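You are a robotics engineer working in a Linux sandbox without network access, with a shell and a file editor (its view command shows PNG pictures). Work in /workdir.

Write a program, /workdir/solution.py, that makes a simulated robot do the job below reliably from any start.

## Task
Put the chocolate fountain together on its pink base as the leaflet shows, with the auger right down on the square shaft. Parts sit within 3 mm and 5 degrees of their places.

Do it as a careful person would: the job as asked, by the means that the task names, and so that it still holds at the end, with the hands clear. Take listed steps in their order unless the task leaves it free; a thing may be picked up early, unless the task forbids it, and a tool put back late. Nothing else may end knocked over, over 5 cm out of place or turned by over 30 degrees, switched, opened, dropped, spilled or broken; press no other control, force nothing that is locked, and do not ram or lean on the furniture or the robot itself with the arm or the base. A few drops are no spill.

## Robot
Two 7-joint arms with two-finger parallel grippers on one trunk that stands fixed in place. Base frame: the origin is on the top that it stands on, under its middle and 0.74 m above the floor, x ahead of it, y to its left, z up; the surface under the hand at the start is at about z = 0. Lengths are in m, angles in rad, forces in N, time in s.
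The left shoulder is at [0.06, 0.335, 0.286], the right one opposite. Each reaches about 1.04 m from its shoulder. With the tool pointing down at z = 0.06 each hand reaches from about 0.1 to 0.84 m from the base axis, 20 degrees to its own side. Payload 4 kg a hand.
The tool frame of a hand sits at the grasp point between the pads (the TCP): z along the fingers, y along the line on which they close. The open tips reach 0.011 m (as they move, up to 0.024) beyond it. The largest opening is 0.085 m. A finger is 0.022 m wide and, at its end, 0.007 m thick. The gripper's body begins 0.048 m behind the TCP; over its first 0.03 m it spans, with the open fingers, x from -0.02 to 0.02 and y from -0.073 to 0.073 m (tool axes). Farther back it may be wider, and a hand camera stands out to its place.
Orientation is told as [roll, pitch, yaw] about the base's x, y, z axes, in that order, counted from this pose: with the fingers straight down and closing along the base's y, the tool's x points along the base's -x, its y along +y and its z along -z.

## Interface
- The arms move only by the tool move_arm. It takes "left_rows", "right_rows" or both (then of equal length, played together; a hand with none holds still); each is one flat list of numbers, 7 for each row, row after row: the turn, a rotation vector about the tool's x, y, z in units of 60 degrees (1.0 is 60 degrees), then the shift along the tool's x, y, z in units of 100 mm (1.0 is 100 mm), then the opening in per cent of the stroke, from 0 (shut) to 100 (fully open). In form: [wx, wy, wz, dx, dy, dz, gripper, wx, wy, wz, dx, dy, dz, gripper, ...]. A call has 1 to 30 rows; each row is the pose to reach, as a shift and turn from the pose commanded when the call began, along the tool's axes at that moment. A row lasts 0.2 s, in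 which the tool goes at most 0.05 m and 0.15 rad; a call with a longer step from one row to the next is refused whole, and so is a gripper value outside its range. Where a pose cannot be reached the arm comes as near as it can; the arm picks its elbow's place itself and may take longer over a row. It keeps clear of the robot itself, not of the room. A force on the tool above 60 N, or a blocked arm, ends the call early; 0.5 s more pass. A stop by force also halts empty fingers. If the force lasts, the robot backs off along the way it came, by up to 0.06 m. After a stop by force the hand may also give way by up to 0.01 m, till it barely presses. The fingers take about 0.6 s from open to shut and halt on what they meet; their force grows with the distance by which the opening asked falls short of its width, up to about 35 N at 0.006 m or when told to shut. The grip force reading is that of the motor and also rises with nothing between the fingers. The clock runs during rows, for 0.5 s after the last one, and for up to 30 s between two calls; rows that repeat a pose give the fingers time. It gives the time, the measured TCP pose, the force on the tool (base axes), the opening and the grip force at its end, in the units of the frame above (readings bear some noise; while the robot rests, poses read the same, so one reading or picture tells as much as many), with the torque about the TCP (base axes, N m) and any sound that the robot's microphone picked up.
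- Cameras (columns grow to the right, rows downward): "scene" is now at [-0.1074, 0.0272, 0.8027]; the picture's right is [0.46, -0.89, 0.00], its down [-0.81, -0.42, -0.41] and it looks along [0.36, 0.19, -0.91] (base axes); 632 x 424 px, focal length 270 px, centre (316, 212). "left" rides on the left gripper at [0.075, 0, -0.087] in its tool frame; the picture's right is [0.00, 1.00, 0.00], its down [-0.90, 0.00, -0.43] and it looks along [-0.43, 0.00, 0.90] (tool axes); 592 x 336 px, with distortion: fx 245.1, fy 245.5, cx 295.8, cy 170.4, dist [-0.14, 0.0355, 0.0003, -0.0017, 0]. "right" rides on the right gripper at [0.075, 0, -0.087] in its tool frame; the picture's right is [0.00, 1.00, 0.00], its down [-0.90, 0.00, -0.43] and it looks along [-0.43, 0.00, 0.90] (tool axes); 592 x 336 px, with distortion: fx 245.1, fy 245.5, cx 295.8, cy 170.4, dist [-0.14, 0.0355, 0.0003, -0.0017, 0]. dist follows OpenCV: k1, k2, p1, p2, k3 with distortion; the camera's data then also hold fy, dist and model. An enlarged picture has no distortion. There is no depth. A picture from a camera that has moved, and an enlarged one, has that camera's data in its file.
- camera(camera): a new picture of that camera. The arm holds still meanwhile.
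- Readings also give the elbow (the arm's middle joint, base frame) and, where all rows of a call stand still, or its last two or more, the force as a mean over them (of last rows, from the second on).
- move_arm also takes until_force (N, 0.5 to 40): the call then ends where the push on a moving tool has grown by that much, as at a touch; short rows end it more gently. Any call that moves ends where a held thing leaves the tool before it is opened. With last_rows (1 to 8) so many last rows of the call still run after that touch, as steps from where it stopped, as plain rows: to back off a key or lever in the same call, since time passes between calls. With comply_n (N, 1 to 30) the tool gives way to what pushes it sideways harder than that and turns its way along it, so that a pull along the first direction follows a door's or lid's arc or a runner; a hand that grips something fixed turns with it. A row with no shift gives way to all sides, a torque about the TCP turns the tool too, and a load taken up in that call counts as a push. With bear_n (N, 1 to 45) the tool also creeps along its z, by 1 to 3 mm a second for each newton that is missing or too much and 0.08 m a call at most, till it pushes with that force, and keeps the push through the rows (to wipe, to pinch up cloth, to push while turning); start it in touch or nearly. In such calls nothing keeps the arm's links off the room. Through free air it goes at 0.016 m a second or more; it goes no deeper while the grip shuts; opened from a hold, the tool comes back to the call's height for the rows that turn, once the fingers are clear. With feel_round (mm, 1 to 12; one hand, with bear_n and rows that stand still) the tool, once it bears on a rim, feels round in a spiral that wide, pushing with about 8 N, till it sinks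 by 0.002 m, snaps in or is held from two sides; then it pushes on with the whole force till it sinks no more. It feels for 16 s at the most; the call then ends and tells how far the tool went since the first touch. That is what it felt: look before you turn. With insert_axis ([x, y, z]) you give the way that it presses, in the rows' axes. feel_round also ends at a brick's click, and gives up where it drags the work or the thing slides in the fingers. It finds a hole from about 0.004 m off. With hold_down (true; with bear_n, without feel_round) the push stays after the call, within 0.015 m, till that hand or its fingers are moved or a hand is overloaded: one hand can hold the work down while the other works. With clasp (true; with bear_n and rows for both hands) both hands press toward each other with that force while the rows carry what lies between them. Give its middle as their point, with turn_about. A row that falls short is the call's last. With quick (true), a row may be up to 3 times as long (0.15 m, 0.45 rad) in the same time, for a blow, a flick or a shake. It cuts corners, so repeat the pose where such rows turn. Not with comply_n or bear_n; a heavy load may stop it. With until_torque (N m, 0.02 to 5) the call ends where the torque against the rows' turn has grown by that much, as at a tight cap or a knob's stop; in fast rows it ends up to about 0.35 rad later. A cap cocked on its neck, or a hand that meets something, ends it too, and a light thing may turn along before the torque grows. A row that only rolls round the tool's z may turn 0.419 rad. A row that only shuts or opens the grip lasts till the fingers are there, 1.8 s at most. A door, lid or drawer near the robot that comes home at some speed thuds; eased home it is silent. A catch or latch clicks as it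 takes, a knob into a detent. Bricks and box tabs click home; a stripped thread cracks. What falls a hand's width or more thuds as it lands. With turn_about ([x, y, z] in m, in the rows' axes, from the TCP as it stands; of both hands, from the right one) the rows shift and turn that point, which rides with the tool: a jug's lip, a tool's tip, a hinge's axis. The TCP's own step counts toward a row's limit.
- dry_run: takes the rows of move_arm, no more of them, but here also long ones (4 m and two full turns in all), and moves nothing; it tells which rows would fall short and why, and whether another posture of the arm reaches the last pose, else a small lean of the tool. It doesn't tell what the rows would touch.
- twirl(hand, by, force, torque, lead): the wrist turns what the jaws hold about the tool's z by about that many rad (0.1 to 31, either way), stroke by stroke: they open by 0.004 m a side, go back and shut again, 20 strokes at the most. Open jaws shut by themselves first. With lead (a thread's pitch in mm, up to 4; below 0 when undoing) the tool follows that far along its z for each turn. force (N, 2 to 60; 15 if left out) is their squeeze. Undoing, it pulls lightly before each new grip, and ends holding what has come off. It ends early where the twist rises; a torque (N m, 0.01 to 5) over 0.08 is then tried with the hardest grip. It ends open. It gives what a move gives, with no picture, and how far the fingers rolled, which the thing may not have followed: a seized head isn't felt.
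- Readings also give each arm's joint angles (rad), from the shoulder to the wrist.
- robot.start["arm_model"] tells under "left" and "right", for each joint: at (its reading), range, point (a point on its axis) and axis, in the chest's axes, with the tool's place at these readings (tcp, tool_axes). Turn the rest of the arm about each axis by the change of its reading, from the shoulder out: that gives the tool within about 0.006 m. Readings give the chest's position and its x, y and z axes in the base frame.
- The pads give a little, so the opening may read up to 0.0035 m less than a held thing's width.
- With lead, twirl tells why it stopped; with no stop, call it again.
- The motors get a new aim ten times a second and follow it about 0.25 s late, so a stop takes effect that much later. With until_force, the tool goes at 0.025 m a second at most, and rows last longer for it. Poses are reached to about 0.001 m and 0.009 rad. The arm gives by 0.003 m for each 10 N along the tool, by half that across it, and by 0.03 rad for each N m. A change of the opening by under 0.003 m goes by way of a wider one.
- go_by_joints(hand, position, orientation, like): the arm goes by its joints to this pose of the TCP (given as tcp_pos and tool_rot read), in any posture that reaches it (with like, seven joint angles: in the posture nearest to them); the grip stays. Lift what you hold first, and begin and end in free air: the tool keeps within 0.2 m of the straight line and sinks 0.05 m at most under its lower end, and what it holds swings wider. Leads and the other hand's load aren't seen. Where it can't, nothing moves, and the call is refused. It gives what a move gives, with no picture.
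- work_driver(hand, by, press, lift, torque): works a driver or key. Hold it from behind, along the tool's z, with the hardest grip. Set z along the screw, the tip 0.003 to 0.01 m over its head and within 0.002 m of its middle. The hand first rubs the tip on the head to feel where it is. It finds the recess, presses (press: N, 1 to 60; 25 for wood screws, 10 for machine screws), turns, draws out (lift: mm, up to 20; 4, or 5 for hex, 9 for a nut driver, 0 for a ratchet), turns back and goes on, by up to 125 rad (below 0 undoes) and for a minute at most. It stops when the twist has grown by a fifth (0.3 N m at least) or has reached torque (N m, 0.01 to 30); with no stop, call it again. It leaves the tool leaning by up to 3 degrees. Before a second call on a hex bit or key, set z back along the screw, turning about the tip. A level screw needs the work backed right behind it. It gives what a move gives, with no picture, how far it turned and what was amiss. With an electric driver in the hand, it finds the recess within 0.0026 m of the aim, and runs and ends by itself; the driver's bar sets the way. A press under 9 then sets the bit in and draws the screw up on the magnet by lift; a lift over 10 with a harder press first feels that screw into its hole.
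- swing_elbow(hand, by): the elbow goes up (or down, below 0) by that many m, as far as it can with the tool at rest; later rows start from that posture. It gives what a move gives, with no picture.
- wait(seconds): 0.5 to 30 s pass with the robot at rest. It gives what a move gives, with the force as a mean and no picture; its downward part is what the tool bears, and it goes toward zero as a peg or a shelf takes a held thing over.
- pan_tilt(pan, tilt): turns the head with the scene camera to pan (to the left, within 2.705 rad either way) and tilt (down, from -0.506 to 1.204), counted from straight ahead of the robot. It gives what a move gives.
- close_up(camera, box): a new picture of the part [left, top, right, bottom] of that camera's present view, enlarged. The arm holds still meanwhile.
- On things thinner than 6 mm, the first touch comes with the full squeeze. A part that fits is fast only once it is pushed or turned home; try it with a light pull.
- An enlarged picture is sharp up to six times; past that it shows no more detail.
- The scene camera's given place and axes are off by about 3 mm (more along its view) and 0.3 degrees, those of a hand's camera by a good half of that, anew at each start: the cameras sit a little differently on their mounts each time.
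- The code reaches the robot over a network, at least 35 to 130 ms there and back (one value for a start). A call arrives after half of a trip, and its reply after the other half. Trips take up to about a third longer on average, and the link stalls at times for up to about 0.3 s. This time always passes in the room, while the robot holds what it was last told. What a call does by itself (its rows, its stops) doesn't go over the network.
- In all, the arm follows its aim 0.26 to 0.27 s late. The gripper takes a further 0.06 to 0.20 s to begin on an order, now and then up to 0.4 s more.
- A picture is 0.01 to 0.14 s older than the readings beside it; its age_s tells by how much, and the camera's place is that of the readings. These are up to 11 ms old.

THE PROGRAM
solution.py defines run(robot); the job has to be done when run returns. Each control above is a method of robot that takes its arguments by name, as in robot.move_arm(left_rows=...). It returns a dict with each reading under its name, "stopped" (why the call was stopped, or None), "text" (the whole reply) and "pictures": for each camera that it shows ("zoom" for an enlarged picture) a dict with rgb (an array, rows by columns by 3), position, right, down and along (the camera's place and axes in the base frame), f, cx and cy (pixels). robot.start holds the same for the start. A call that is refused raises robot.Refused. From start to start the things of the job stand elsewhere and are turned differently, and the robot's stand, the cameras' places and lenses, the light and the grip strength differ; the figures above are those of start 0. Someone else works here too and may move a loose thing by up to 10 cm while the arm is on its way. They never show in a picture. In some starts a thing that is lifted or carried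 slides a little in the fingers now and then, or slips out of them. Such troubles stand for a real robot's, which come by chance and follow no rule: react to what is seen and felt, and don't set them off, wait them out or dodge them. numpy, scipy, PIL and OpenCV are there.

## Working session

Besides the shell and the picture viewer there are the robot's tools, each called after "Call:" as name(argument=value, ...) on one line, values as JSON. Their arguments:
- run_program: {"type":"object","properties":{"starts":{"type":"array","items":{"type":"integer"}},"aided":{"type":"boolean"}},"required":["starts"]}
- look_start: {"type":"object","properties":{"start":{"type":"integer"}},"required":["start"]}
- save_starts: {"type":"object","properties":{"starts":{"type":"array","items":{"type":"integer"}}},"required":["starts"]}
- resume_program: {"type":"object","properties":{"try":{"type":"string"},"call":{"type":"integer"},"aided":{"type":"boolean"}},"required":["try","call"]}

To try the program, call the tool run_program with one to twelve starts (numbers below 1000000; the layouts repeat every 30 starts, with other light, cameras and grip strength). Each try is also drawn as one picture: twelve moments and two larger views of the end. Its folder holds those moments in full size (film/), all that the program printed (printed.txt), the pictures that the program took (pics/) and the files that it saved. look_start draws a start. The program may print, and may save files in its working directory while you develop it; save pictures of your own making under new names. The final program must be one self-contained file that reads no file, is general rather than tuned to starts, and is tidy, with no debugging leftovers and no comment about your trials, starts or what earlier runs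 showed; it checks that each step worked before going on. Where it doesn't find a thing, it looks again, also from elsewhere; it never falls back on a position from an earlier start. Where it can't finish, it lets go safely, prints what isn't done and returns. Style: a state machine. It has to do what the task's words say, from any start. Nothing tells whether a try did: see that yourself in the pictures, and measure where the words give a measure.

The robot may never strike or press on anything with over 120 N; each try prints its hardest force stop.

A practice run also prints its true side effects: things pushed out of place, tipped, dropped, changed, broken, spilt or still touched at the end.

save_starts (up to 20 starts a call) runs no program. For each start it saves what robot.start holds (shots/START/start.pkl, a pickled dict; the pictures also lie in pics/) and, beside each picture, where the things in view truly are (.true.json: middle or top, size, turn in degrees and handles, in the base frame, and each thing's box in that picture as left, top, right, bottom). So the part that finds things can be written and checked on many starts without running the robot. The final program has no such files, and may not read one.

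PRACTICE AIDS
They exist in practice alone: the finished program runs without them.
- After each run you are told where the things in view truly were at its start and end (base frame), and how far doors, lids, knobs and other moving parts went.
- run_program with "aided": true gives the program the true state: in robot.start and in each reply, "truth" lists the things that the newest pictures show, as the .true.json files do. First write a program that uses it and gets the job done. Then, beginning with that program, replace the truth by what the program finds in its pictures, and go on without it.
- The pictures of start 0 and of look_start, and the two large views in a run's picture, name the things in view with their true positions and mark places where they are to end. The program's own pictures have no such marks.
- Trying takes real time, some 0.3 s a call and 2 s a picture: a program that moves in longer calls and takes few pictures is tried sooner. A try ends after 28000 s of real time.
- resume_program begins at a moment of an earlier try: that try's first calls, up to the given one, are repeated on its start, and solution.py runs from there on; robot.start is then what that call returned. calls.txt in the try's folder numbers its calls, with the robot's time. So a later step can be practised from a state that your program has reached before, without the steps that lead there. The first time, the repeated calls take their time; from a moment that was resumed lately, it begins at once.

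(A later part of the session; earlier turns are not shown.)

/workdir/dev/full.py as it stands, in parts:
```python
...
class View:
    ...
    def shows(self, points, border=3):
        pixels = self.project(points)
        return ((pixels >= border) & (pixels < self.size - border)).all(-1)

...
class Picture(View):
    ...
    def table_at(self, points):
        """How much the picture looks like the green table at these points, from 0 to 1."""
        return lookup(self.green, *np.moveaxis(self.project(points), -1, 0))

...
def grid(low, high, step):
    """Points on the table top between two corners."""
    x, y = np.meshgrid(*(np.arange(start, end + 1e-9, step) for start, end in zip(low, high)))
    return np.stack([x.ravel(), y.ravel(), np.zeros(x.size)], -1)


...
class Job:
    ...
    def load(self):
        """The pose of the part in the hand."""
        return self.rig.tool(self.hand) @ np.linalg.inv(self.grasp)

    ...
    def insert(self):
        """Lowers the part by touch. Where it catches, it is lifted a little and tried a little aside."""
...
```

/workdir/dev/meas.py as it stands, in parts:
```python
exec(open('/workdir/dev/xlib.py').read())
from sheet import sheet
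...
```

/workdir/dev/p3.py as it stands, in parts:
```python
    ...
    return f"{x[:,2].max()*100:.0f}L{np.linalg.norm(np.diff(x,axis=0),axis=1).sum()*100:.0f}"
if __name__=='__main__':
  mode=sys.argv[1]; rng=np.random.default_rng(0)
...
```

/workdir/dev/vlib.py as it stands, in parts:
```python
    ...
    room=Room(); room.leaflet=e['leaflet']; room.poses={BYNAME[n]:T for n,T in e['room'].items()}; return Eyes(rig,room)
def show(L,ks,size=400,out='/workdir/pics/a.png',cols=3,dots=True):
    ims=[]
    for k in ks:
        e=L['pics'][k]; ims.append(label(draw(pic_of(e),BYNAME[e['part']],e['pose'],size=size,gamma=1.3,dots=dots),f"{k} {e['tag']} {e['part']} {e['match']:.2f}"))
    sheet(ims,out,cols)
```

View /workdir/runs/042_start21/film.png

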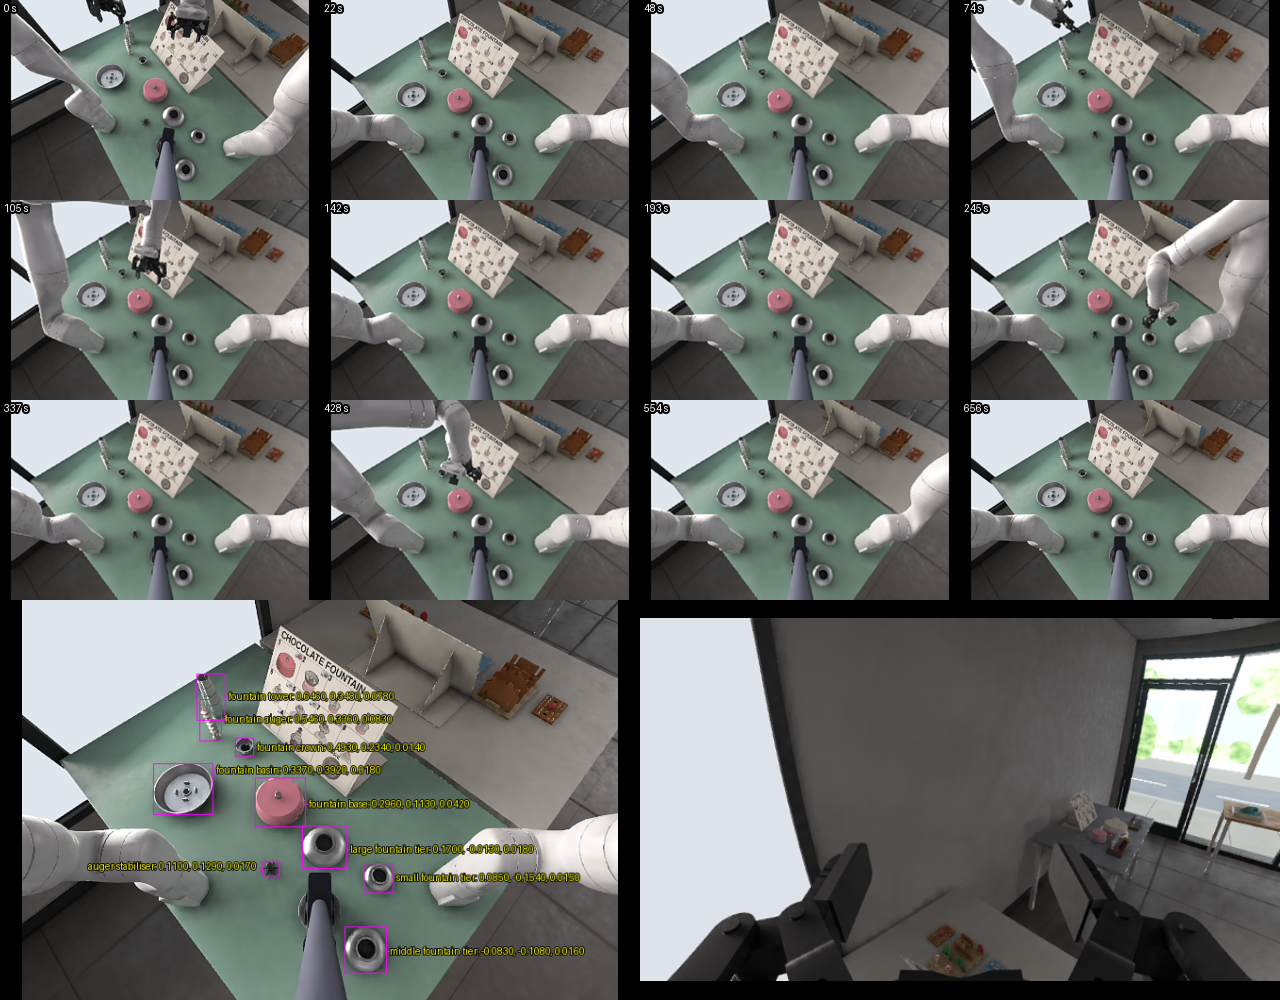

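```bash
cd /workdir; cp solution.py dev/final_v10.py; sed -n '108,205p' src/d_arm.py; sed -n '1,95p' src/g_find.py; head -30 runs/042_start21/calls.txt; ls runs/042_start21/pics | head -8
```

```text
        return np.stack(postures, 1), fine

    def freedom(self, joints):
        """How far a posture is from the nearest joint limit, and from a stretched elbow."""
        return np.minimum(np.minimum(joints - self.low, self.high - joints).min(-1), joints[..., 3] - 0.3)

    def strain(self, postures):
        """The cost of paths that come near a joint limit or a straight wrist."""
        return 3 * dread(self.freedom(postures).min(1) - 0.08, 0.35) + dread(abs(postures[..., 5]).min(1) + 0.01, 0.5)

    def balls(self, joints, opening):
        """Centres and radii of the balls that fill the hand, the forearm and the upper arm."""
        tools, points, _ = self.forward(joints)
        hand = hand_balls(opening)
        shoulder, elbow, wrist = (points[..., None, index, :] for index in (1, 3, 5))
        share = np.linspace(0, 1, LINK_BALLS // 2, endpoint=False)[:, None]
        centres = [carry(tools, hand[:, :3]), elbow + share[::-1] * (wrist - elbow),
                   shoulder + share * (elbow - shoulder)]
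        return np.concatenate(centres, -2), np.append(hand[:, 3], np.full(LINK_BALLS, 0.06))


class Room:
    """What is known of the table and of what stands on it."""

    # The corners and the faces of the leaflet's stand, and the head camera's pole as rods.
    LEAFLET = np.array([(x, y, z) for x in (-0.21, 0.21) for y, z in ((-0.097, 0), (0.056, 0.265), (0.097, 0))])
    FACES = np.array([(1, 0, 0, 0.21), (-1, 0, 0, 0.21), (0, -0.866, 0.5, 0.085), (0, 0.988, 0.153, 0.096),
                      (0, 0, 1, 0.265)])
    POLE = (((0, 0, 0), (0, 0, 0.17), 0.065), ((0, 0, 0.14), (-0.13, 0, 0.78), 0.04),
            ((-0.15, 0, 0.8), (-0.1, 0, 0.8), 0.09))

    def __init__(self):
        self.ends = self.far = self.leaflet = None
        self.poses, self.lost = {}, set(PARTS)

    def enter(self, part, pose):
        self.poses[part] = pose
        self.lost.discard(part)

    def missing(self):
        return [part for part in PARTS if part in self.lost]

    def floor(self):
        """The height under which something not yet found may stand."""
        return 0.27 if self.leaflet is None else max((part.height + 0.005 for part in self.lost), default=0.0)

    def clashes(self, part, pose):
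        """Whether a part in this pose would be where a known one is."""
        core = carry(pose, UP * np.linspace(0.2, 0.8, 4)[:, None] * part.height)
        return self.from_parts(core, self.poses).min() < part.radius - 0.01 or any(
            np.linalg.norm(part.middle(pose) - known.middle(place)) < 0.8 * known.radius
            for known, place in self.poses.items())

    def pierces(self, part, pose):
        """Whether much of a part in this pose would be within the table, the leaflet's stand or another part."""
        flesh = carry(pose, part.flesh)
        within = [known.contains(local(place, flesh)) for known, place in self.poses.items() if known is not part]
        return np.any(within + [self.from_leaflet(flesh) < 0, flesh[:, 2] < -0.003], 0).mean() > 0.3

    def from_faces(self, points):
        return local(self.leaflet, points) @ self.FACES[:, :3].T - self.FACES[:, 3]

    def from_leaflet(self, points):
        return np.ones(points.shape[:-1]) if self.leaflet is None else self.from_faces(points).max(-1)

    def from_parts(self, points, parts):
        gaps = np.ones(points.shape[:-1])
        for part in parts:
            gaps = np.minimum(gaps, part.distance(local(self.poses[part], points)))
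        return gaps

    def distance(self, points, but=()):
        """From everything but the table top and the named parts. Either end of the table may meet a wall."""
        x, y, z = np.moveaxis(points, -1, 0)
        gaps = [y - self.ends[0] + 0.04, self.ends[1] + 0.04 - y, np.maximum(self.far + 0.03 - x, z - 0.33), x + 0.3,
                self.from_leaflet(points), self.from_parts(points, [part for part in self.poses if part not in but])]
        return np.min(gaps + [from_line(points, start, end) - radius for start, end, radius in self.POLE], 0)

    def hides(self, points, eye, but=()):
        """Whether the leaflet, the pole or a known part stands between points and an eye."""
        hidden = np.zeros(len(points), bool)
        if self.leaflet is not None:
            start, end = (self.from_faces(v) - 0.004 for v in (points, eye))
            share = start / (start - end + 1e-12)
            hidden |= np.where(start > 0, np.where(end > 0, 2, share), 0).max(1) <= np.where(end > 0, share, 1).min(1)
        for part, pose in self.poses.items():
            if part not in but:
                hidden |= part.hides(local(pose, points), local(pose, eye)[0])
        return hidden


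def behind_balls(points, eye, centres, radii):
    way = points - eye
    length = np.linalg.norm(way, axis=1, keepdims=True)
    along = way / length @ (centres - eye).T
    return ((((centres - eye) ** 2).sum(1) - along ** 2 < radii ** 2) & (along > radii) & (along < length)).any(1)


# ---------------------------------------------------------------- finding things

RANDOM = np.random.default_rng(1)
TABLE_DEPTH = 0.8
PINK = -0.34         # hues under this are the base's


def grid(low, high, step):
    """Points on the table top between two corners."""
    x, y = np.meshgrid(*(np.arange(start, end + 1e-9, step) for start, end in zip(low, high)))
    return np.stack([x.ravel(), y.ravel(), np.zeros(x.size)], -1)


def find_table(picture):
    """The table's two ends and its far edge."""
    places = grid((0.0, -1.0), (0.9, 1.0), 0.01)
    green = places[(picture.table_at(places) > 0.5) & picture.shows(places)]
    if len(green) < 1500:
        return None
    ys, along = np.unique(green[:, 1].round(2), return_counts=True)
    xs, across = np.unique(green[:, 0].round(2), return_counts=True)
    return (ys[along > 12].min(), ys[along > 12].max()), xs[across > 20].max()


def find_leaflet(picture, room):
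    """The pose of the leaflet's stand, from the outline of its board and of its floor plate."""
    front, top, back = room.LEAFLET[:3] * (0, 1, 1)
    side, share = np.array([0.21, 0, 0]), np.linspace(0.06, 0.94, 7)[:, None]
    points, ways, outward = [], [], []
    for end in (top, back):
        rise = unit(end - front)
        for start, stop, out in ((front - side, front + side, -rise), (end - side, end + side, rise),
                                 (front - side, end - side, -unit(side)), (front + side, end + side, unit(side))):
            points += list(start + share * (stop - start))
            ways += [unit(stop - start)] * len(share)
            outward += [out] * len(share)
    points, ways, outward = map(np.array, (points, ways, outward))

    def ranked(poses, width):
        outside, inside = (picture.table_at(carry(poses, points + way * outward)) for way in (width, -width))
        edges = Edges(picture, 1, 0.5 + width / 0.008).agreement(*picture.trace(poses, points, ways))
        scores = (outside - inside + edges).mean(-1)
        return poses[np.argsort(-scores)], scores.max()

    places = grid((0.05, room.ends[0] + 0.1), (room.far, room.ends[1] - 0.1), 0.015)
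    places = places[picture.table_at(places) < 0.5]
    poses = upright(places[:, :1], places[:, 1:2], 0, np.arange(0, 360, 5) * DEG).reshape(-1, 4, 4)
    poses = poses[picture.table_at(carry(poses, grid((-0.18, -0.07), (0.18, 0.07), 0.07))).mean(-1) < 0.15]
    if not len(poses):
        return None
    ticks = np.linspace(-1, 1, 7)
    nudges = upright(*(v.ravel() for v in np.meshgrid(ticks * 0.01, ticks * 0.01, 0, ticks * 3 * DEG)))
    poses, score = ranked((ranked(poses, 0.016)[0][:12, None] @ nudges).reshape(-1, 4, 4), 0.006)
    return poses[0] if score > 0.4 else None


@lru_cache(None)
def template(part, slant, spin, distance):
    """A part's edges for an eye on the x side, and points just inside and just outside its outline."""
    eye = polar(distance * np.sin(slant), spin, distance * np.cos(slant) + part.height / 2)
    points, ways, ribbed = part.edges(eye, 2.5 * MM)
    points, ways = points @ about_z(spin), ways @ about_z(spin)
    outward = polar(1, np.linspace(0, 2 * np.pi, 16, endpoint=False), 0) @ turn((0, slant, 0)).T
    rim = points[(outward @ points.T).argmax(1)]
    rim, outward = np.vstack([rim, (rim + np.roll(rim, 1, 0)) / 2]), np.vstack([outward, outward])
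    kinds = [np.flatnonzero(~ribbed)] + [np.flatnonzero(ribbed)] * (part in SLIM)
    kept = np.concatenate([kind[np.linspace(0, len(kind) - 1, min(len(kind), 90 // len(kinds))).astype(int)]
                           for kind in kinds])
    core = polar(0.004, np.arange(12) * 2.4, np.linspace(0.1, 0.8, 12) * part.height)
    return points[kept], ways[kept], core if part in SLIM else rim - 0.005 * outward, rim + 0.005 * outward


def spot(picture, part, poses, grain=1.5 * MM):
    """How well the part would explain the picture in each of some poses."""
    middles, scores = part.middle(poses), np.zeros(len(poses))
    if not len(poses):
        return scores
    edges = Edges(picture, picture.grain(middles.mean(0)) / grain, 0.8)
    brightness = picture.tones.mean(-1)
    sights = ((picture.eye - middles)[:, None] @ poses[:, :3, :3])[:, 0]
    distance = 2 ** np.round(np.log2(np.linalg.norm(sights, axis=1).mean()))
    spins = np.arctan2(sights[:, 1], sights[:, 0])
    aspects = 6 * np.rint(np.arccos(unit(sights)[:, 2]) / 0.08)
    aspects += np.rint(6 * spins / part.period) % 6 if part in SLIM else 0
    for aspect in np.unique(aspects):
        points, ways, inner, outer = template(part, aspect // 6 * 0.08, aspect % 6 * part.period / 6, distance)
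        alike = np.flatnonzero(aspects == aspect)
        for chosen in np.array_split(alike, len(alike) // 500 + 1):
            facing = poses[chosen] @ upright(0, 0, 0, spins[chosen])
            within, without = (np.moveaxis(picture.project(carry(facing, v)), -1, 0) for v in (inner, outer))
            agreement = edges.agreement(*picture.trace(facing, points, ways)).mean(1)
            if part is STABILISER:
                agreement += np.clip(lookup(brightness, *without).mean(1) - lookup(brightness, *within).mean(1), 0, 0.6)
            if part is BASE:
                agreement *= np.clip(1 + 5 * (PINK - lookup(picture.hue, *within).mean(1)), 0, 1)
1 0.8 s move_arm
2 1.7 s move_arm
3 3.5 s go_by_joints
4 7.7 s go_by_joints
5 11.9 s go_by_joints
6 16.3 s go_by_joints
7 20.5 s go_by_joints
8 21.8 s pan_tilt
9 21.9 s camera
10 24.1 s close_up
11 25.5 s close_up
12 26.4 s close_up
13 27.3 s close_up
14 30.6 s close_up
15 32.1 s close_up
16 35.8 s close_up
17 36.5 s close_up
18 36.6 s close_up
19 37.1 s close_up
20 37.3 s close_up
21 38.0 s close_up
22 38.6 s close_up
23 38.8 s close_up
24 39.3 s close_up
25 39.5 s close_up
26 39.6 s close_up
27 40.2 s close_up
28 42.6 s go_by_joints
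29 44.8 s go_by_joints
30 45.0 s close_up
000_left.json
000_left.png
000_right.json
000_right.png
000_scene.json
000_scene.png
012_scene.json
012_scene.png
```

```bash
cd /workdir; grep -n "\.ends\|\.far\|TABLE_DEPTH\|free_places\|tiles(" src/*.py; grep -n "def table_at" -B22 -A6 src/c_vision.py; cat runs/042_start21/pics/012_scene.json | head -c 700; cat > dev/tb.py <<'E'
import glob,json,sys,cv2,numpy as np
sys.path.insert(0,'/workdir/dev')
from full import *
def pics():
    for d in sorted(glob.glob('/workdir/runs/0[34]*_start*/pics')):
        fs=sorted(glob.glob(d+'/*_scene.png'))
        if len(fs)>1:
            data=json.load(open(fs[1][:-3]+'json')); data['rgb']=cv2.imread(fs[1])[...,::-1].copy()
            yield d.split('/')[3],Picture(data,np.zeros(6))
if __name__=='__main__':
    ims=[]
    for n,p in pics():
        if n.startswith('042') or n[-3:] in('161','166'):
            pl=grid((-1,-1.2),(1.2,1.2),0.01); m=((p.table_at(pl)>.5)*200+55)*p.shows(pl)
            im=m.reshape(241,221).T[::-1,::-1].astype(np.uint8).copy(); cv2.putText(im,n,(5,15),0,.5,255); ims.append(im)
    cv2.imwrite('/workdir/pics/a.png',np.vstack([np.hstack(ims[i:i+4]) for i in(0,4,8)]))
E
python dev/tb.py
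```

```text
src/d_arm.py:140:        self.ends = self.far = self.leaflet = None
src/d_arm.py:182:        gaps = [y - self.ends[0] + 0.04, self.ends[1] + 0.04 - y, np.maximum(self.far + 0.03 - x, z - 0.33), x + 0.3,
src/f_plan.py:212:        places = grid((0.15, self.room.ends[0] + 0.15), (0.55, self.room.ends[1] - 0.15), 0.02)
src/g_find.py:4:TABLE_DEPTH = 0.8
src/g_find.py:45:    places = grid((0.05, room.ends[0] + 0.1), (room.far, room.ends[1] - 0.1), 0.015)
src/h_eyes.py:35:        table = grid((room.far - TABLE_DEPTH + 0.01, room.ends[0] + 0.01), (room.far - 0.01, room.ends[1] - 0.01), 0.01)
src/h_eyes.py:73:    def free_places(self, low, high, step):
src/h_eyes.py:75:        far, ends = self.room.far, self.room.ends
src/h_eyes.py:76:        places = grid(np.maximum(low, (far - TABLE_DEPTH, ends[0])), np.minimum(high, (far, ends[1])), step)
src/h_eyes.py:79:    def tiles(self):
src/h_eyes.py:80:        cuts = np.linspace(*self.room.ends, 4)
src/h_eyes.py:81:        return [self.free_places((near, low), (far, high), 0.003)
src/i_job.py:115:        tile = self.eyes.free_places(centre[:2] - 0.2, centre[:2] + 0.2, 0.003)
src/i_job.py:235:        self.room.ends, self.room.far = (-0.4, 0.4), 0.7
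src/i_job.py:240:            self.room.ends = min(self.room.ends[0], span.min() - 0.06), max(self.room.ends[1], span.max() + 0.06)
src/i_job.py:246:                self.room.ends, self.room.far = table
src/i_job.py:259:        leads = self.eyes.scan("scene", self.eyes.tiles(), self.upset)
src/i_job.py:277:        places = self.eyes.free_places((-1, -1), (1, 1), 0.02)
36-
37-    def shows(self, points, border=3):
38-        pixels = self.project(points)
39-        return ((pixels >= border) & (pixels < self.size - border)).all(-1)
40-
41-    def faces(self, points):
42-        return (points - self.eye) @ self.pose[:3, 2] > 0.03
43-
44-    def grain(self, point):
45-        """How much of the world one pixel spans at a point."""
46-        return max((point - self.eye) @ self.pose[:3, 2], 0.02) / self.focal[0]
47-
48-
49-class Picture(View):
50-    def __init__(self, data, mount):
51-        super().__init__(data, camera_pose(data), mount)
52-        self.tones = cv2.GaussianBlur(np.log(data["rgb"].astype(np.float32) + 20), (0, 0), 0.7)
53-        green = cv2.GaussianBlur(np.log(data["rgb"] + np.float32(8)) @ np.float32((-0.7, 1, -0.3)), (0, 0), 1)
54-        self.hue = green - np.percentile(green, 90)
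55-        self.green = np.clip((self.hue + 0.14) / 0.08, 0, 1)
56-        self.novel, self.unknown = np.ones_like(green), 1 - self.green
57-
58:    def table_at(self, points):
59-        """How much the picture looks like the green table at these points, from 0 to 1."""
60-        return lookup(self.green, *np.moveaxis(self.project(points), -1, 0))
61-
62-    def cover(self, *things):
63-        """A mask of the pixels within the outline of some convex things, each given by its points."""
64-        mask = np.zeros(self.green.shape, np.uint8)
{"position": [-0.097, 0.0, 0.8059], "right": [-0.0001, -1.0, 0.0], "down": [-0.8918, 0.0001, -0.4524], "along": [0.4524, -0.0001, -0.8918], "f": 327.2, "cx": 316.0, "cy": 212.0, "age_s": 0.015}
```

View /workdir/pics/a.png

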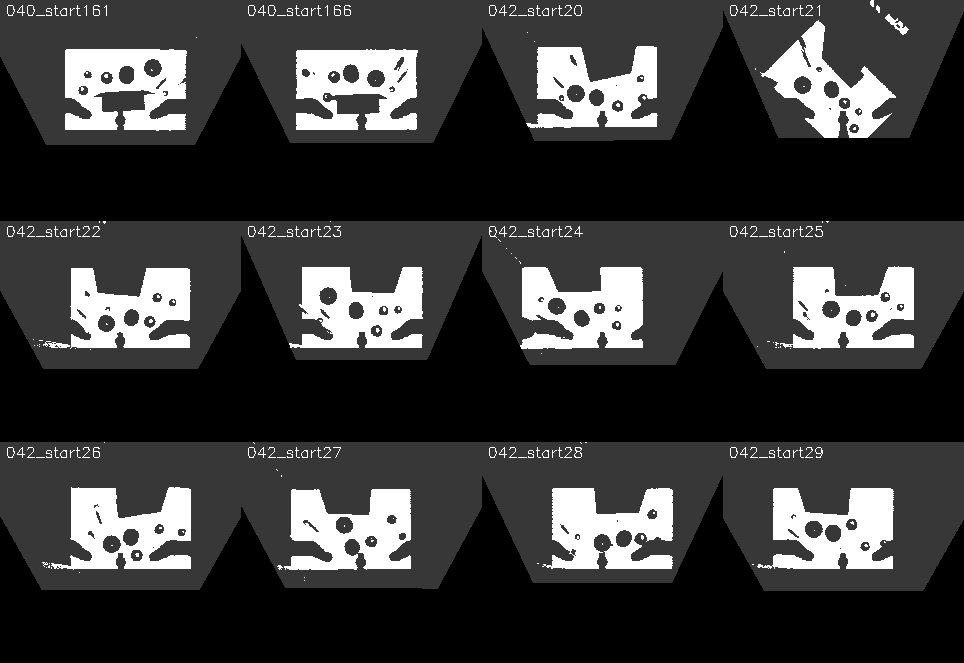

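```bash
cd /workdir; wc -l src/*.py; cat src/g_find.py; sed -n 120,215p src/d_arm.py
```

```text
   112 src/a_base.py
   270 src/b_parts.py
   248 src/c_vision.py
   205 src/d_arm.py
   106 src/e_rig.py
   315 src/f_plan.py
   180 src/g_find.py
   211 src/h_eyes.py
   557 src/i_job.py
  2204 total
# ---------------------------------------------------------------- finding things

RANDOM = np.random.default_rng(1)
TABLE_DEPTH = 0.8
PINK = -0.34         # hues under this are the base's


def grid(low, high, step):
    """Points on the table top between two corners."""
    x, y = np.meshgrid(*(np.arange(start, end + 1e-9, step) for start, end in zip(low, high)))
    return np.stack([x.ravel(), y.ravel(), np.zeros(x.size)], -1)


def find_table(picture):
    """The table's two ends and its far edge."""
    places = grid((0.0, -1.0), (0.9, 1.0), 0.01)
    green = places[(picture.table_at(places) > 0.5) & picture.shows(places)]
    if len(green) < 1500:
        return None
    ys, along = np.unique(green[:, 1].round(2), return_counts=True)
    xs, across = np.unique(green[:, 0].round(2), return_counts=True)
    return (ys[along > 12].min(), ys[along > 12].max()), xs[across > 20].max()


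def find_leaflet(picture, room):
    """The pose of the leaflet's stand, from the outline of its board and of its floor plate."""
    front, top, back = room.LEAFLET[:3] * (0, 1, 1)
    side, share = np.array([0.21, 0, 0]), np.linspace(0.06, 0.94, 7)[:, None]
    points, ways, outward = [], [], []
    for end in (top, back):
        rise = unit(end - front)
        for start, stop, out in ((front - side, front + side, -rise), (end - side, end + side, rise),
                                 (front - side, end - side, -unit(side)), (front + side, end + side, unit(side))):
            points += list(start + share * (stop - start))
            ways += [unit(stop - start)] * len(share)
            outward += [out] * len(share)
    points, ways, outward = map(np.array, (points, ways, outward))

    def ranked(poses, width):
        outside, inside = (picture.table_at(carry(poses, points + way * outward)) for way in (width, -width))
        edges = Edges(picture, 1, 0.5 + width / 0.008).agreement(*picture.trace(poses, points, ways))
        scores = (outside - inside + edges).mean(-1)
        return poses[np.argsort(-scores)], scores.max()

    places = grid((0.05, room.ends[0] + 0.1), (room.far, room.ends[1] - 0.1), 0.015)
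    places = places[picture.table_at(places) < 0.5]
    poses = upright(places[:, :1], places[:, 1:2], 0, np.arange(0, 360, 5) * DEG).reshape(-1, 4, 4)
    poses = poses[picture.table_at(carry(poses, grid((-0.18, -0.07), (0.18, 0.07), 0.07))).mean(-1) < 0.15]
    if not len(poses):
        return None
    ticks = np.linspace(-1, 1, 7)
    nudges = upright(*(v.ravel() for v in np.meshgrid(ticks * 0.01, ticks * 0.01, 0, ticks * 3 * DEG)))
    poses, score = ranked((ranked(poses, 0.016)[0][:12, None] @ nudges).reshape(-1, 4, 4), 0.006)
    return poses[0] if score > 0.4 else None


@lru_cache(None)
def template(part, slant, spin, distance):
    """A part's edges for an eye on the x side, and points just inside and just outside its outline."""
    eye = polar(distance * np.sin(slant), spin, distance * np.cos(slant) + part.height / 2)
    points, ways, ribbed = part.edges(eye, 2.5 * MM)
    points, ways = points @ about_z(spin), ways @ about_z(spin)
    outward = polar(1, np.linspace(0, 2 * np.pi, 16, endpoint=False), 0) @ turn((0, slant, 0)).T
    rim = points[(outward @ points.T).argmax(1)]
    rim, outward = np.vstack([rim, (rim + np.roll(rim, 1, 0)) / 2]), np.vstack([outward, outward])
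    kinds = [np.flatnonzero(~ribbed)] + [np.flatnonzero(ribbed)] * (part in SLIM)
    kept = np.concatenate([kind[np.linspace(0, len(kind) - 1, min(len(kind), 90 // len(kinds))).astype(int)]
                           for kind in kinds])
    core = polar(0.004, np.arange(12) * 2.4, np.linspace(0.1, 0.8, 12) * part.height)
    return points[kept], ways[kept], core if part in SLIM else rim - 0.005 * outward, rim + 0.005 * outward


def spot(picture, part, poses, grain=1.5 * MM):
    """How well the part would explain the picture in each of some poses."""
    middles, scores = part.middle(poses), np.zeros(len(poses))
    if not len(poses):
        return scores
    edges = Edges(picture, picture.grain(middles.mean(0)) / grain, 0.8)
    brightness = picture.tones.mean(-1)
    sights = ((picture.eye - middles)[:, None] @ poses[:, :3, :3])[:, 0]
    distance = 2 ** np.round(np.log2(np.linalg.norm(sights, axis=1).mean()))
    spins = np.arctan2(sights[:, 1], sights[:, 0])
    aspects = 6 * np.rint(np.arccos(unit(sights)[:, 2]) / 0.08)
    aspects += np.rint(6 * spins / part.period) % 6 if part in SLIM else 0
    for aspect in np.unique(aspects):
        points, ways, inner, outer = template(part, aspect // 6 * 0.08, aspect % 6 * part.period / 6, distance)
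        alike = np.flatnonzero(aspects == aspect)
        for chosen in np.array_split(alike, len(alike) // 500 + 1):
            facing = poses[chosen] @ upright(0, 0, 0, spins[chosen])
            within, without = (np.moveaxis(picture.project(carry(facing, v)), -1, 0) for v in (inner, outer))
            agreement = edges.agreement(*picture.trace(facing, points, ways)).mean(1)
            if part is STABILISER:
                agreement += np.clip(lookup(brightness, *without).mean(1) - lookup(brightness, *within).mean(1), 0, 0.6)
            if part is BASE:
                agreement *= np.clip(1 + 5 * (PINK - lookup(picture.hue, *within).mean(1)), 0, 1)
            filled, alone = 1 - lookup(picture.green, *within).mean(1), lookup(picture.green, *without).mean(1)
            scores[chosen] = (agreement + 0.3 * filled) * (0.4 + 0.6 * alone)
    return scores


def peaks(part, poses, scores, count, spacing):
    """The best poses that differ from each other by some spacing, and their scores."""
    best = np.argsort(-scores)[:5000]
    marks, found = np.hstack([part.middle(poses[best]), poses[best, :3, 2] * part.size]), []
    while len(found) < count and len(best):
        found.append(best[0])
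        far = np.linalg.norm(marks - marks[0], axis=1) > spacing
        best, marks = best[far], marks[far]
    return poses[found], scores[found]


def leaning(leans):
    """Axes that lean by these angles, turned at random about the vertical and about themselves."""
    yaws, spins = RANDOM.uniform(0, 2 * np.pi, (2, len(leans)))
    return about_z(yaws) @ turn(np.outer(leans, (0, 1, 0))) @ about_z(spins)


def on_table(picture, part, places, leans):
    """Poses of a part at rest on the table that would cover those places where the picture shows something unknown."""
    middles = places + UP * min(part.radius, part.height / 2)
    middles = middles[picture.shows(middles, 8)]
    core = middles[:, None] + polar(part.radius * np.linspace(0.2, 0.7, 5), np.arange(5) * 2.4, 0)
    middles = middles[lookup(picture.unknown, *np.moveaxis(picture.project(core), -1, 0)).mean(1) > 0.15]
    if not len(middles):
        return np.zeros((0, 4, 4))
    counts = [min(len(middles) * (1 + int(500 * part.height * np.sin(lean * DEG) ** 2)), 60000) for lean in leans]
    axes = leaning(np.repeat(leans, counts) * DEG)
    middles = np.resize(RANDOM.permutation(middles), (len(axes), 3))
    sights = picture.eye - middles
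    return part.placed(middles + sights * ((part.stature(axes) - middles[:, 2]) / sights[:, 2])[:, None], axes)


@dataclass
class Lead:
    """A hint that a part is within reach of a centre, its lowest point between two heights, or stands in a pose."""
    score: float
    part: Part
    centre: np.ndarray
    reach: float = 0.04
    heights: tuple = (0, 0.005)
    pose: np.ndarray = None

    def strewn(self, count=60000):
        """Random poses that agree with the hint."""
        axes = leaning(np.where(RANDOM.random(count) < 0.3, RANDOM.choice(RESTS[self.part], count) * DEG,
                                np.arccos(RANDOM.uniform(-1, 1, count))))
        around = polar(self.reach * RANDOM.random(count) ** 0.7, RANDOM.uniform(0, 2 * np.pi, count),
                       RANDOM.uniform(*self.heights, count) + self.part.stature(axes))
        return self.part.placed(self.centre * (1, 1, 0) + around, axes)


def settled(part, pose):
    """The pose at rest on the table if the given one is nearly that, else the given one."""
    changes = np.array(RESTS[part]) * DEG - lean_of(pose)
    change = changes[abs(changes).argmin()]
    if abs(change) > 6 * DEG or part.lowest(pose) > 0.01:
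        return pose
    axes = turn(unit(np.cross(UP, pose[:3, 2])) * change) @ pose[:3, :3]
    return part.placed(np.append(part.middle(pose)[:2], part.stature(axes)), axes)


def scatter(part, poses, count, spread, loose):
    """Each pose and so many others near it: in any way if the part is loose, else only along the table."""
    poses = np.repeat(poses, count, 0)
    shares = RANDOM.random((len(poses), 1)) ** 0.7 * (np.arange(len(poses)) % count > 0)[:, None]
    shifts, swings, spins = shares * RANDOM.normal(0, spread, (3, len(poses), 3))
    axes = turn(swings / part.size * (loose, loose, 1)) @ poses[:, :3, :3] @ about_z(spins[:, 0] * part.period / 0.012)
    return part.placed(part.middle(poses) + shifts * (1, 1, loose), axes)


def home_in(pictures, part, poses, loose):
    """The few poses, near the given ones, that explain some pictures best, and their scores."""
    for grain, kept in ((3, 80), (2.5, 50), (2, 25), (1.2, 10), (1, 6)):
        scores = np.mean([spot(picture, part, poses, grain * MM) for picture in pictures], 0)
        poses, scores = peaks(part, poses, scores, kept, 0.012)
        if grain > 1 and len(poses):
            poses = scatter(part, poses, 130, 1.3 * grain * MM, loose)
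    return poses, scores


        tools, points, _ = self.forward(joints)
        hand = hand_balls(opening)
        shoulder, elbow, wrist = (points[..., None, index, :] for index in (1, 3, 5))
        share = np.linspace(0, 1, LINK_BALLS // 2, endpoint=False)[:, None]
        centres = [carry(tools, hand[:, :3]), elbow + share[::-1] * (wrist - elbow),
                   shoulder + share * (elbow - shoulder)]
        return np.concatenate(centres, -2), np.append(hand[:, 3], np.full(LINK_BALLS, 0.06))


class Room:
    """What is known of the table and of what stands on it."""

    # The corners and the faces of the leaflet's stand, and the head camera's pole as rods.
    LEAFLET = np.array([(x, y, z) for x in (-0.21, 0.21) for y, z in ((-0.097, 0), (0.056, 0.265), (0.097, 0))])
    FACES = np.array([(1, 0, 0, 0.21), (-1, 0, 0, 0.21), (0, -0.866, 0.5, 0.085), (0, 0.988, 0.153, 0.096),
                      (0, 0, 1, 0.265)])
    POLE = (((0, 0, 0), (0, 0, 0.17), 0.065), ((0, 0, 0.14), (-0.13, 0, 0.78), 0.04),
            ((-0.15, 0, 0.8), (-0.1, 0, 0.8), 0.09))

    def __init__(self):
        self.ends = self.far = self.leaflet = None
        self.poses, self.lost = {}, set(PARTS)

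    def enter(self, part, pose):
        self.poses[part] = pose
        self.lost.discard(part)

    def missing(self):
        return [part for part in PARTS if part in self.lost]

    def floor(self):
        """The height under which something not yet found may stand."""
        return 0.27 if self.leaflet is None else max((part.height + 0.005 for part in self.lost), default=0.0)

    def clashes(self, part, pose):
        """Whether a part in this pose would be where a known one is."""
        core = carry(pose, UP * np.linspace(0.2, 0.8, 4)[:, None] * part.height)
        return self.from_parts(core, self.poses).min() < part.radius - 0.01 or any(
            np.linalg.norm(part.middle(pose) - known.middle(place)) < 0.8 * known.radius
            for known, place in self.poses.items())

    def pierces(self, part, pose):
        """Whether much of a part in this pose would be within the table, the leaflet's stand or another part."""
        flesh = carry(pose, part.flesh)
        within = [known.contains(local(place, flesh)) for known, place in self.poses.items() if known is not part]
        return np.any(within + [self.from_leaflet(flesh) < 0, flesh[:, 2] < -0.003], 0).mean() > 0.3

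    def from_faces(self, points):
        return local(self.leaflet, points) @ self.FACES[:, :3].T - self.FACES[:, 3]

    def from_leaflet(self, points):
        return np.ones(points.shape[:-1]) if self.leaflet is None else self.from_faces(points).max(-1)

    def from_parts(self, points, parts):
        gaps = np.ones(points.shape[:-1])
        for part in parts:
            gaps = np.minimum(gaps, part.distance(local(self.poses[part], points)))
        return gaps

    def distance(self, points, but=()):
        """From everything but the table top and the named parts. Either end of the table may meet a wall."""
        x, y, z = np.moveaxis(points, -1, 0)
        gaps = [y - self.ends[0] + 0.04, self.ends[1] + 0.04 - y, np.maximum(self.far + 0.03 - x, z - 0.33), x + 0.3,
                self.from_leaflet(points), self.from_parts(points, [part for part in self.poses if part not in but])]
        return np.min(gaps + [from_line(points, start, end) - radius for start, end, radius in self.POLE], 0)

    def hides(self, points, eye, but=()):
        """Whether the leaflet, the pole or a known part stands between points and an eye."""
        hidden = np.zeros(len(points), bool)
        if self.leaflet is not None:
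            start, end = (self.from_faces(v) - 0.004 for v in (points, eye))
            share = start / (start - end + 1e-12)
            hidden |= np.where(start > 0, np.where(end > 0, 2, share), 0).max(1) <= np.where(end > 0, share, 1).min(1)
        for part, pose in self.poses.items():
            if part not in but:
                hidden |= part.hides(local(pose, points), local(pose, eye)[0])
        return hidden


def behind_balls(points, eye, centres, radii):
    way = points - eye
    length = np.linalg.norm(way, axis=1, keepdims=True)
    along = way / length @ (centres - eye).T
    return ((((centres - eye) ** 2).sum(1) - along ** 2 < radii ** 2) & (along > radii) & (along < length)).any(1)
```

```bash
cd /workdir; cat src/h_eyes.py; cat dev/tb.py
```

```text
class Eyes:
    """Finds the parts, measures them, and learns how the cameras sit on their mounts."""

    def __init__(self, rig, room):
        self.rig, self.room = rig, room

    def robot_balls(self):
        balls = [arm.balls(self.rig.joints(hand), self.rig.opening(hand)) for hand, arm in self.rig.arms.items()]
        balls += [(foot + np.outer((0.03, 0.1, 0.17, 0.24), UP), np.full(4, 0.058))
                  for foot in [arm.foot for arm in self.rig.arms.values()] + [0 * UP]]
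        return map(np.concatenate, zip(*balls))

    def blocker(self, but=()):
        """A test of what the robot and the known things hide from an eye."""
        centres, radii = self.robot_balls()
        return lambda points, eye: self.room.hides(points, eye, but) | behind_balls(points, eye, centres, 0.85 * radii)

    def in_sight(self, camera, part, pose):
        """The share of a part that nothing hides from a camera."""
        view, points = self.rig.view(camera), carry(pose, part.skin)
        return (view.shows(points) & ~self.blocker((part,))(points, view.eye)).mean()

    def sees(self, view, places):
        """At which places on the table a part would be in full view."""
        points = (places[:, None] + polar(0.025, np.arange(4) * np.pi / 2, 0.015)).reshape(-1, 3)
        return (view.shows(points) & ~self.blocker()(points, view.eye)).reshape(-1, 4).all(1)

    def explain(self, picture, stack=()):
        """Rules out what is known in a picture. On the stack only its own edges are ruled out."""
        room, grain = self.room, max(picture.eye[2], 0.15) / picture.focal[0]
        skins = {part: carry(pose, part.skin) for part, pose in room.poses.items()}
        skins = {part: skin for part, skin in skins.items() if picture.shows(skin, -100).any()}
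        heap = picture.cover(*(skins[part] for part in stack if part in skins))
        known = picture.cover(*(skin for part, skin in skins.items() if part not in stack))
        table = grid((room.far - TABLE_DEPTH + 0.01, room.ends[0] + 0.01), (room.far - 0.01, room.ends[1] - 0.01), 0.01)
        board = carry(room.leaflet, room.LEAFLET)
        known |= picture.cover(board) if picture.faces(board).all() else 0
        for centre, radius in zip(*self.robot_balls()):
            if picture.faces(centre) and picture.shows(centre, -300):
                pixel = picture.project(centre).astype(int).tolist()
                cv2.circle(known, pixel, int(0.9 * radius / picture.grain(centre)), 1, -1)
        lines = np.zeros_like(known)
        for part in stack:
            points = carry(room.poses[part], part.edges(local(room.poses[part], picture.eye)[0], grain)[0])
            points = points[picture.shows(points) & ~room.hides(points, picture.eye, (part,))]
            lines[tuple(np.rint(picture.project(points)).astype(int).T[::-1])] = 1
        known, heap, lines = (cv2.dilate(mask, np.ones((int(width / grain) | 1,) * 2))
                              for mask, width in ((known, 0.006), (heap, 0.006), (lines, 0.003)))
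        picture.novel = np.float32(1 - (known | lines))
        picture.unknown = (1 - picture.green) * (1 - (known | heap)) * picture.cover(table[picture.shows(table, -50)])
        picture.green[(known | heap) > 0] = 0.5
        return picture

    def zoom(self, camera, part, pose, reach):
        """An enlarged picture of all that lies within reach of a part's pose."""
        points = carry(pose, part.skin)[:, None] + reach * np.vstack([np.eye(3), -np.eye(3)])
        return self.rig.zoom(camera, points.reshape(-1, 3))

    def fitter(self, camera, part, pose, reach):
        return Fitter(self.zoom(camera, part, pose, reach), part, pose, self.blocker((part,)))

    def standing(self, camera, part, pose, reach):
        fit = self.fitter(camera, part, pose, reach).standing(pose, reach)
        return fit if fit.sound() else None

    def refit(self, camera, part, pose, reach):
        """Fits a loose part afresh, whether it stands on the table or lies anyhow."""
        if lean_of(pose) < DEG and pose[2, 3] < 0.01:
            return self.standing(camera, part, pose, reach)
        fit = tumbled([self.fitter(camera, part, pose, 0.01)], pose, 0.002, 0.02)
        return fit if fit.worth() > 0.3 and not self.room.pierces(part, fit.pose) else None

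    def free_places(self, low, high, step):
        """Points between two corners that are on the table and clear of the known things."""
        far, ends = self.room.far, self.room.ends
        places = grid(np.maximum(low, (far - TABLE_DEPTH, ends[0])), np.minimum(high, (far, ends[1])), step)
        return places[self.room.distance(places + 0.01 * UP) > 0.005]

    def tiles(self):
        cuts = np.linspace(*self.room.ends, 4)
        return [self.free_places((near, low), (far, high), 0.003)
                for near, far in ((-1, 0.27), (0.27, 1)) for low, high in zip(cuts, cuts[1:])]

    def scan(self, camera, tiles, fallen):
        """Gives leads to missing parts on some tiles. If none can have fallen, it enters those it sees clearly."""
        room, guesses, views, leads = self.room, [], [], []
        for places in filter(len, tiles):
            picture = self.rig.zoom(camera, np.vstack([places, places + AUGER.height * UP]))
            views.append((picture, places))
            for part in room.missing():
                poses = on_table(picture, part, places, (0,))
                poses = poses[~self.blocker()(part.middle(poses), picture.eye)]
                poses, scores = peaks(part, poses, spot(picture, part, poses), 3, 0.025)
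                guesses += [(score, part, pose) for pose, score in zip(poses, scores)]
        for score, part, pose in sorted(guesses, key=lambda guess: -guess[0]):
            doubts = [lead for lead in leads if lead.part is part or apart(lead.pose, pose) < 0.02]
            if score > 0.3 and part in room.lost and len(doubts) < 2 and not room.clashes(part, pose):
                fit = self.standing(camera, part, pose, 0.015 if part is STABILISER else 0.006)
                if fit and fit.match > 0.6 and not fallen:
                    room.enter(part, fit.pose)
                elif fit:
                    leads.append(Lead(1 + fit.match, part, part.middle(fit.pose), pose=fit.pose))
        for picture, places in views if fallen else ():
            self.explain(picture)
            for part in room.missing():
                poses, scores = home_in([picture], part, on_table(picture, part, places, RESTS[part]), False)
                if len(poses) and scores[0] > 0.33:
                    leads.append(Lead(scores[0], part, part.middle(poses[0])))
        return leads

    def rummage(self, lead, views):
        """The best fit of a part where a lead points, in views from several sides."""
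        part, pool = lead.part, []
        for picture, _ in views:
            poses = lead.strewn()
            poses = peaks(part, poses, spot(picture, part, poses, 3.5 * MM), 100, 0.015)[0]
            poses = scatter(part, poses, 60, 0.004, True)
            depths = RANDOM.normal(0, 0.003 + 0.1 * np.ptp(lead.heights), (len(poses), 1))
            pool.append(shifted(poses, unit(picture.eye - part.middle(poses)) * depths))
        poses = home_in([picture for picture, _ in views], part, np.concatenate(pool), True)[0]
        fitters = [Fitter(picture, part, poses[0], hidden) for picture, hidden in views]
        fits = [tumbled(fitters, pose, 0.02, 0.3) for pose in poses]
        fits = [fit for fit in fits if part.lowest(fit.pose) > -0.012 and not self.room.pierces(part, fit.pose)]
        return max(fits, key=Fit.worth, default=Fit(views[0][0], poses[0]))

    def askew(self, part, seat):
        """The best fit, in the head camera, of a part that leans with its foot still in its seat."""
        fitter = self.fitter("scene", part, seat, 0.03)
        poses = frame(seat[:3, 3], leaning(15 * DEG * RANDOM.random(20000)))
        poses = poses[np.argsort(-spot(fitter.picture, part, poses))[:12]]
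        return max((tumbled([fitter], pose, 0.002, 0.02) for pose in poses), key=Fit.worth)

    def gone(self, parts):
        """Those of some parts that the head camera no longer sees standing in their places."""
        poses = self.room.poses
        parts = [part for part in parts
                 if lean_of(poses[part]) < DEG and self.in_sight("scene", part, poses[part]) > 0.7]
        if not parts:
            return []
        picture = self.rig.zoom("scene", np.vstack([carry(poses[part], 1.3 * part.skin) for part in parts]))
        nearby = grid((-0.008, -0.008), (0.008, 0.008), 0.002)
        doubted = [part for part in parts if spot(picture, part, shifted(poses[part], nearby)).max() < 0.4]
        return [part for part in doubted
                if self.fitter("scene", part, poses[part], 0.01).standing(poses[part], 0.01).match < 0.25]

    def move(self, stack, start, end):
        """Enters that the stack has gone over the table as one of its parts did."""
        spin = about_z(wrap(yaw_of(end) - yaw_of(start), np.pi / 2))
        change = frame((end[:3, 3] - spin @ start[:3, 3]) * (1, 1, 0), spin)
        self.room.poses.update({part: change @ self.room.poses[part] for part in stack})

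    def stack(self, stack):
        """Where the head camera sees the stack's widest part, at its place or within a hand's length of it."""
        part, poses = stack[:2][-1], self.room.poses
        start = poses[part]
        fit = self.standing("scene", part, start, 0.008)
        if fit and fit.match > 0.5:
            return fit.pose
        tries = shifted(start, grid((-0.13, -0.13), (0.13, 0.13), 0.003))
        for pose, score in zip(*peaks(part, tries, spot(self.zoom("scene", part, start, 0.13), part, tries), 3, 0.025)):
            self.move(stack, start, pose)
            fit = score > 0.3 and self.standing("scene", part, poses[part], 0.006)
            self.move(stack, poses[part], start)
            if fit and fit.match > 0.5 and fit.cover > 0.45:
                return fit.pose
        return None

    def stray_pink(self):
        """The area round the base's place that has its colour, and that nothing known accounts for."""
        pose = self.room.poses[BASE]
        picture = self.explain(self.zoom("scene", BASE, pose, 0.13))
        return (picture.novel * (picture.hue < PINK)).sum() * picture.grain(pose[:3, 3]) ** 2

    def held(self, hand, part, grasp):
        """The part's fit in the fingers, in which it may have slid down a little."""
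        pose = self.rig.tool(hand) @ np.linalg.inv(grasp)
        fitter = self.fitter(hand, part, pose, SAG)
        slides = np.arange({AUGER: 1, TOWER: 5}.get(part, 3)) * 0.005
        fits = [fitter.standing(shifted(pose, -slide * UP), 0.002) for slide in slides]
        best = np.argmax([fit.match for fit in fits] - 10 * slides)
        slid = (fits[best].rise - MM) * pose[:3, 2] - slides[best] * UP
        if fits[best].match > min(0.55, fits[0].match + 0.12) and np.linalg.norm(slid) > 0.0025:
            return fitter.standing(shifted(pose, slid), 0.002)
        return fits[0]

    def calibrate_scene(self, part, pose):
        """Corrects the head camera's place by a part's known pose, and with it the places of the things found."""
        if fit := self.standing("scene", part, pose, 0.015):
            by = (pose - fit.pose)[:3, 3]
            self.rig.mounts["scene"][:3] += by @ self.rig.view("scene").given[:3, :3]
            self.room.poses.update({thing: shifted(place, by) for thing, place in self.room.poses.items()})

    def calibrate(self, camera, fits):
        """Finds the mount that makes all fits of one standing part agree. Gives its pose and the worst misfit."""
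        start = frame(fits[0].pose[:3, 3] * (1, 1, 0), fits[0].pose[:3, :3])

        def misses(guess):
            for fit in fits:
                fit.picture.set_mount(guess[:6])
                pose = frame(start[:3, 3] + np.append(guess[6:], 0), fit.pose[:3, :3])
                yield fit.misses(pose) * fit.picture.grain(pose[:3, 3])

        def residuals(guess):
            return np.concatenate([miss / (0.07 * MM * np.sqrt(len(miss))) for miss in misses(guess)]
                                  + [guess[:6] / np.repeat((0.002, 0.003), 3)])

        best = least_squares(residuals, np.zeros(8), x_scale=MM, max_nfev=8).x
        self.rig.mounts[camera] = best[:6]
        return shifted(start, np.append(best[6:], 0)), max(np.sqrt((miss ** 2).mean()) for miss in misses(best))


import glob,json,sys,cv2,numpy as np
sys.path.insert(0,'/workdir/dev')
from full import *
def pics():
    for d in sorted(glob.glob('/workdir/runs/0[34]*_start*/pics')):
        fs=sorted(glob.glob(d+'/*_scene.png'))
        if len(fs)>1:
            data=json.load(open(fs[1][:-3]+'json')); data['rgb']=cv2.imread(fs[1])[...,::-1].copy()
            yield d.split('/')[3],Picture(data,np.zeros(6))
if __name__=='__main__':
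    ims=[]
    for n,p in pics():
        if n.startswith('042') or n[-3:] in('161','166'):
            pl=grid((-1,-1.2),(1.2,1.2),0.01); m=((p.table_at(pl)>.5)*200+55)*p.shows(pl)
            im=m.reshape(241,221).T[::-1,::-1].astype(np.uint8).copy(); cv2.putText(im,n,(5,15),0,.5,255); ims.append(im)
    cv2.imwrite('/workdir/pics/a.png',np.vstack([np.hstack(ims[i:i+4]) for i in(0,4,8)]))
```

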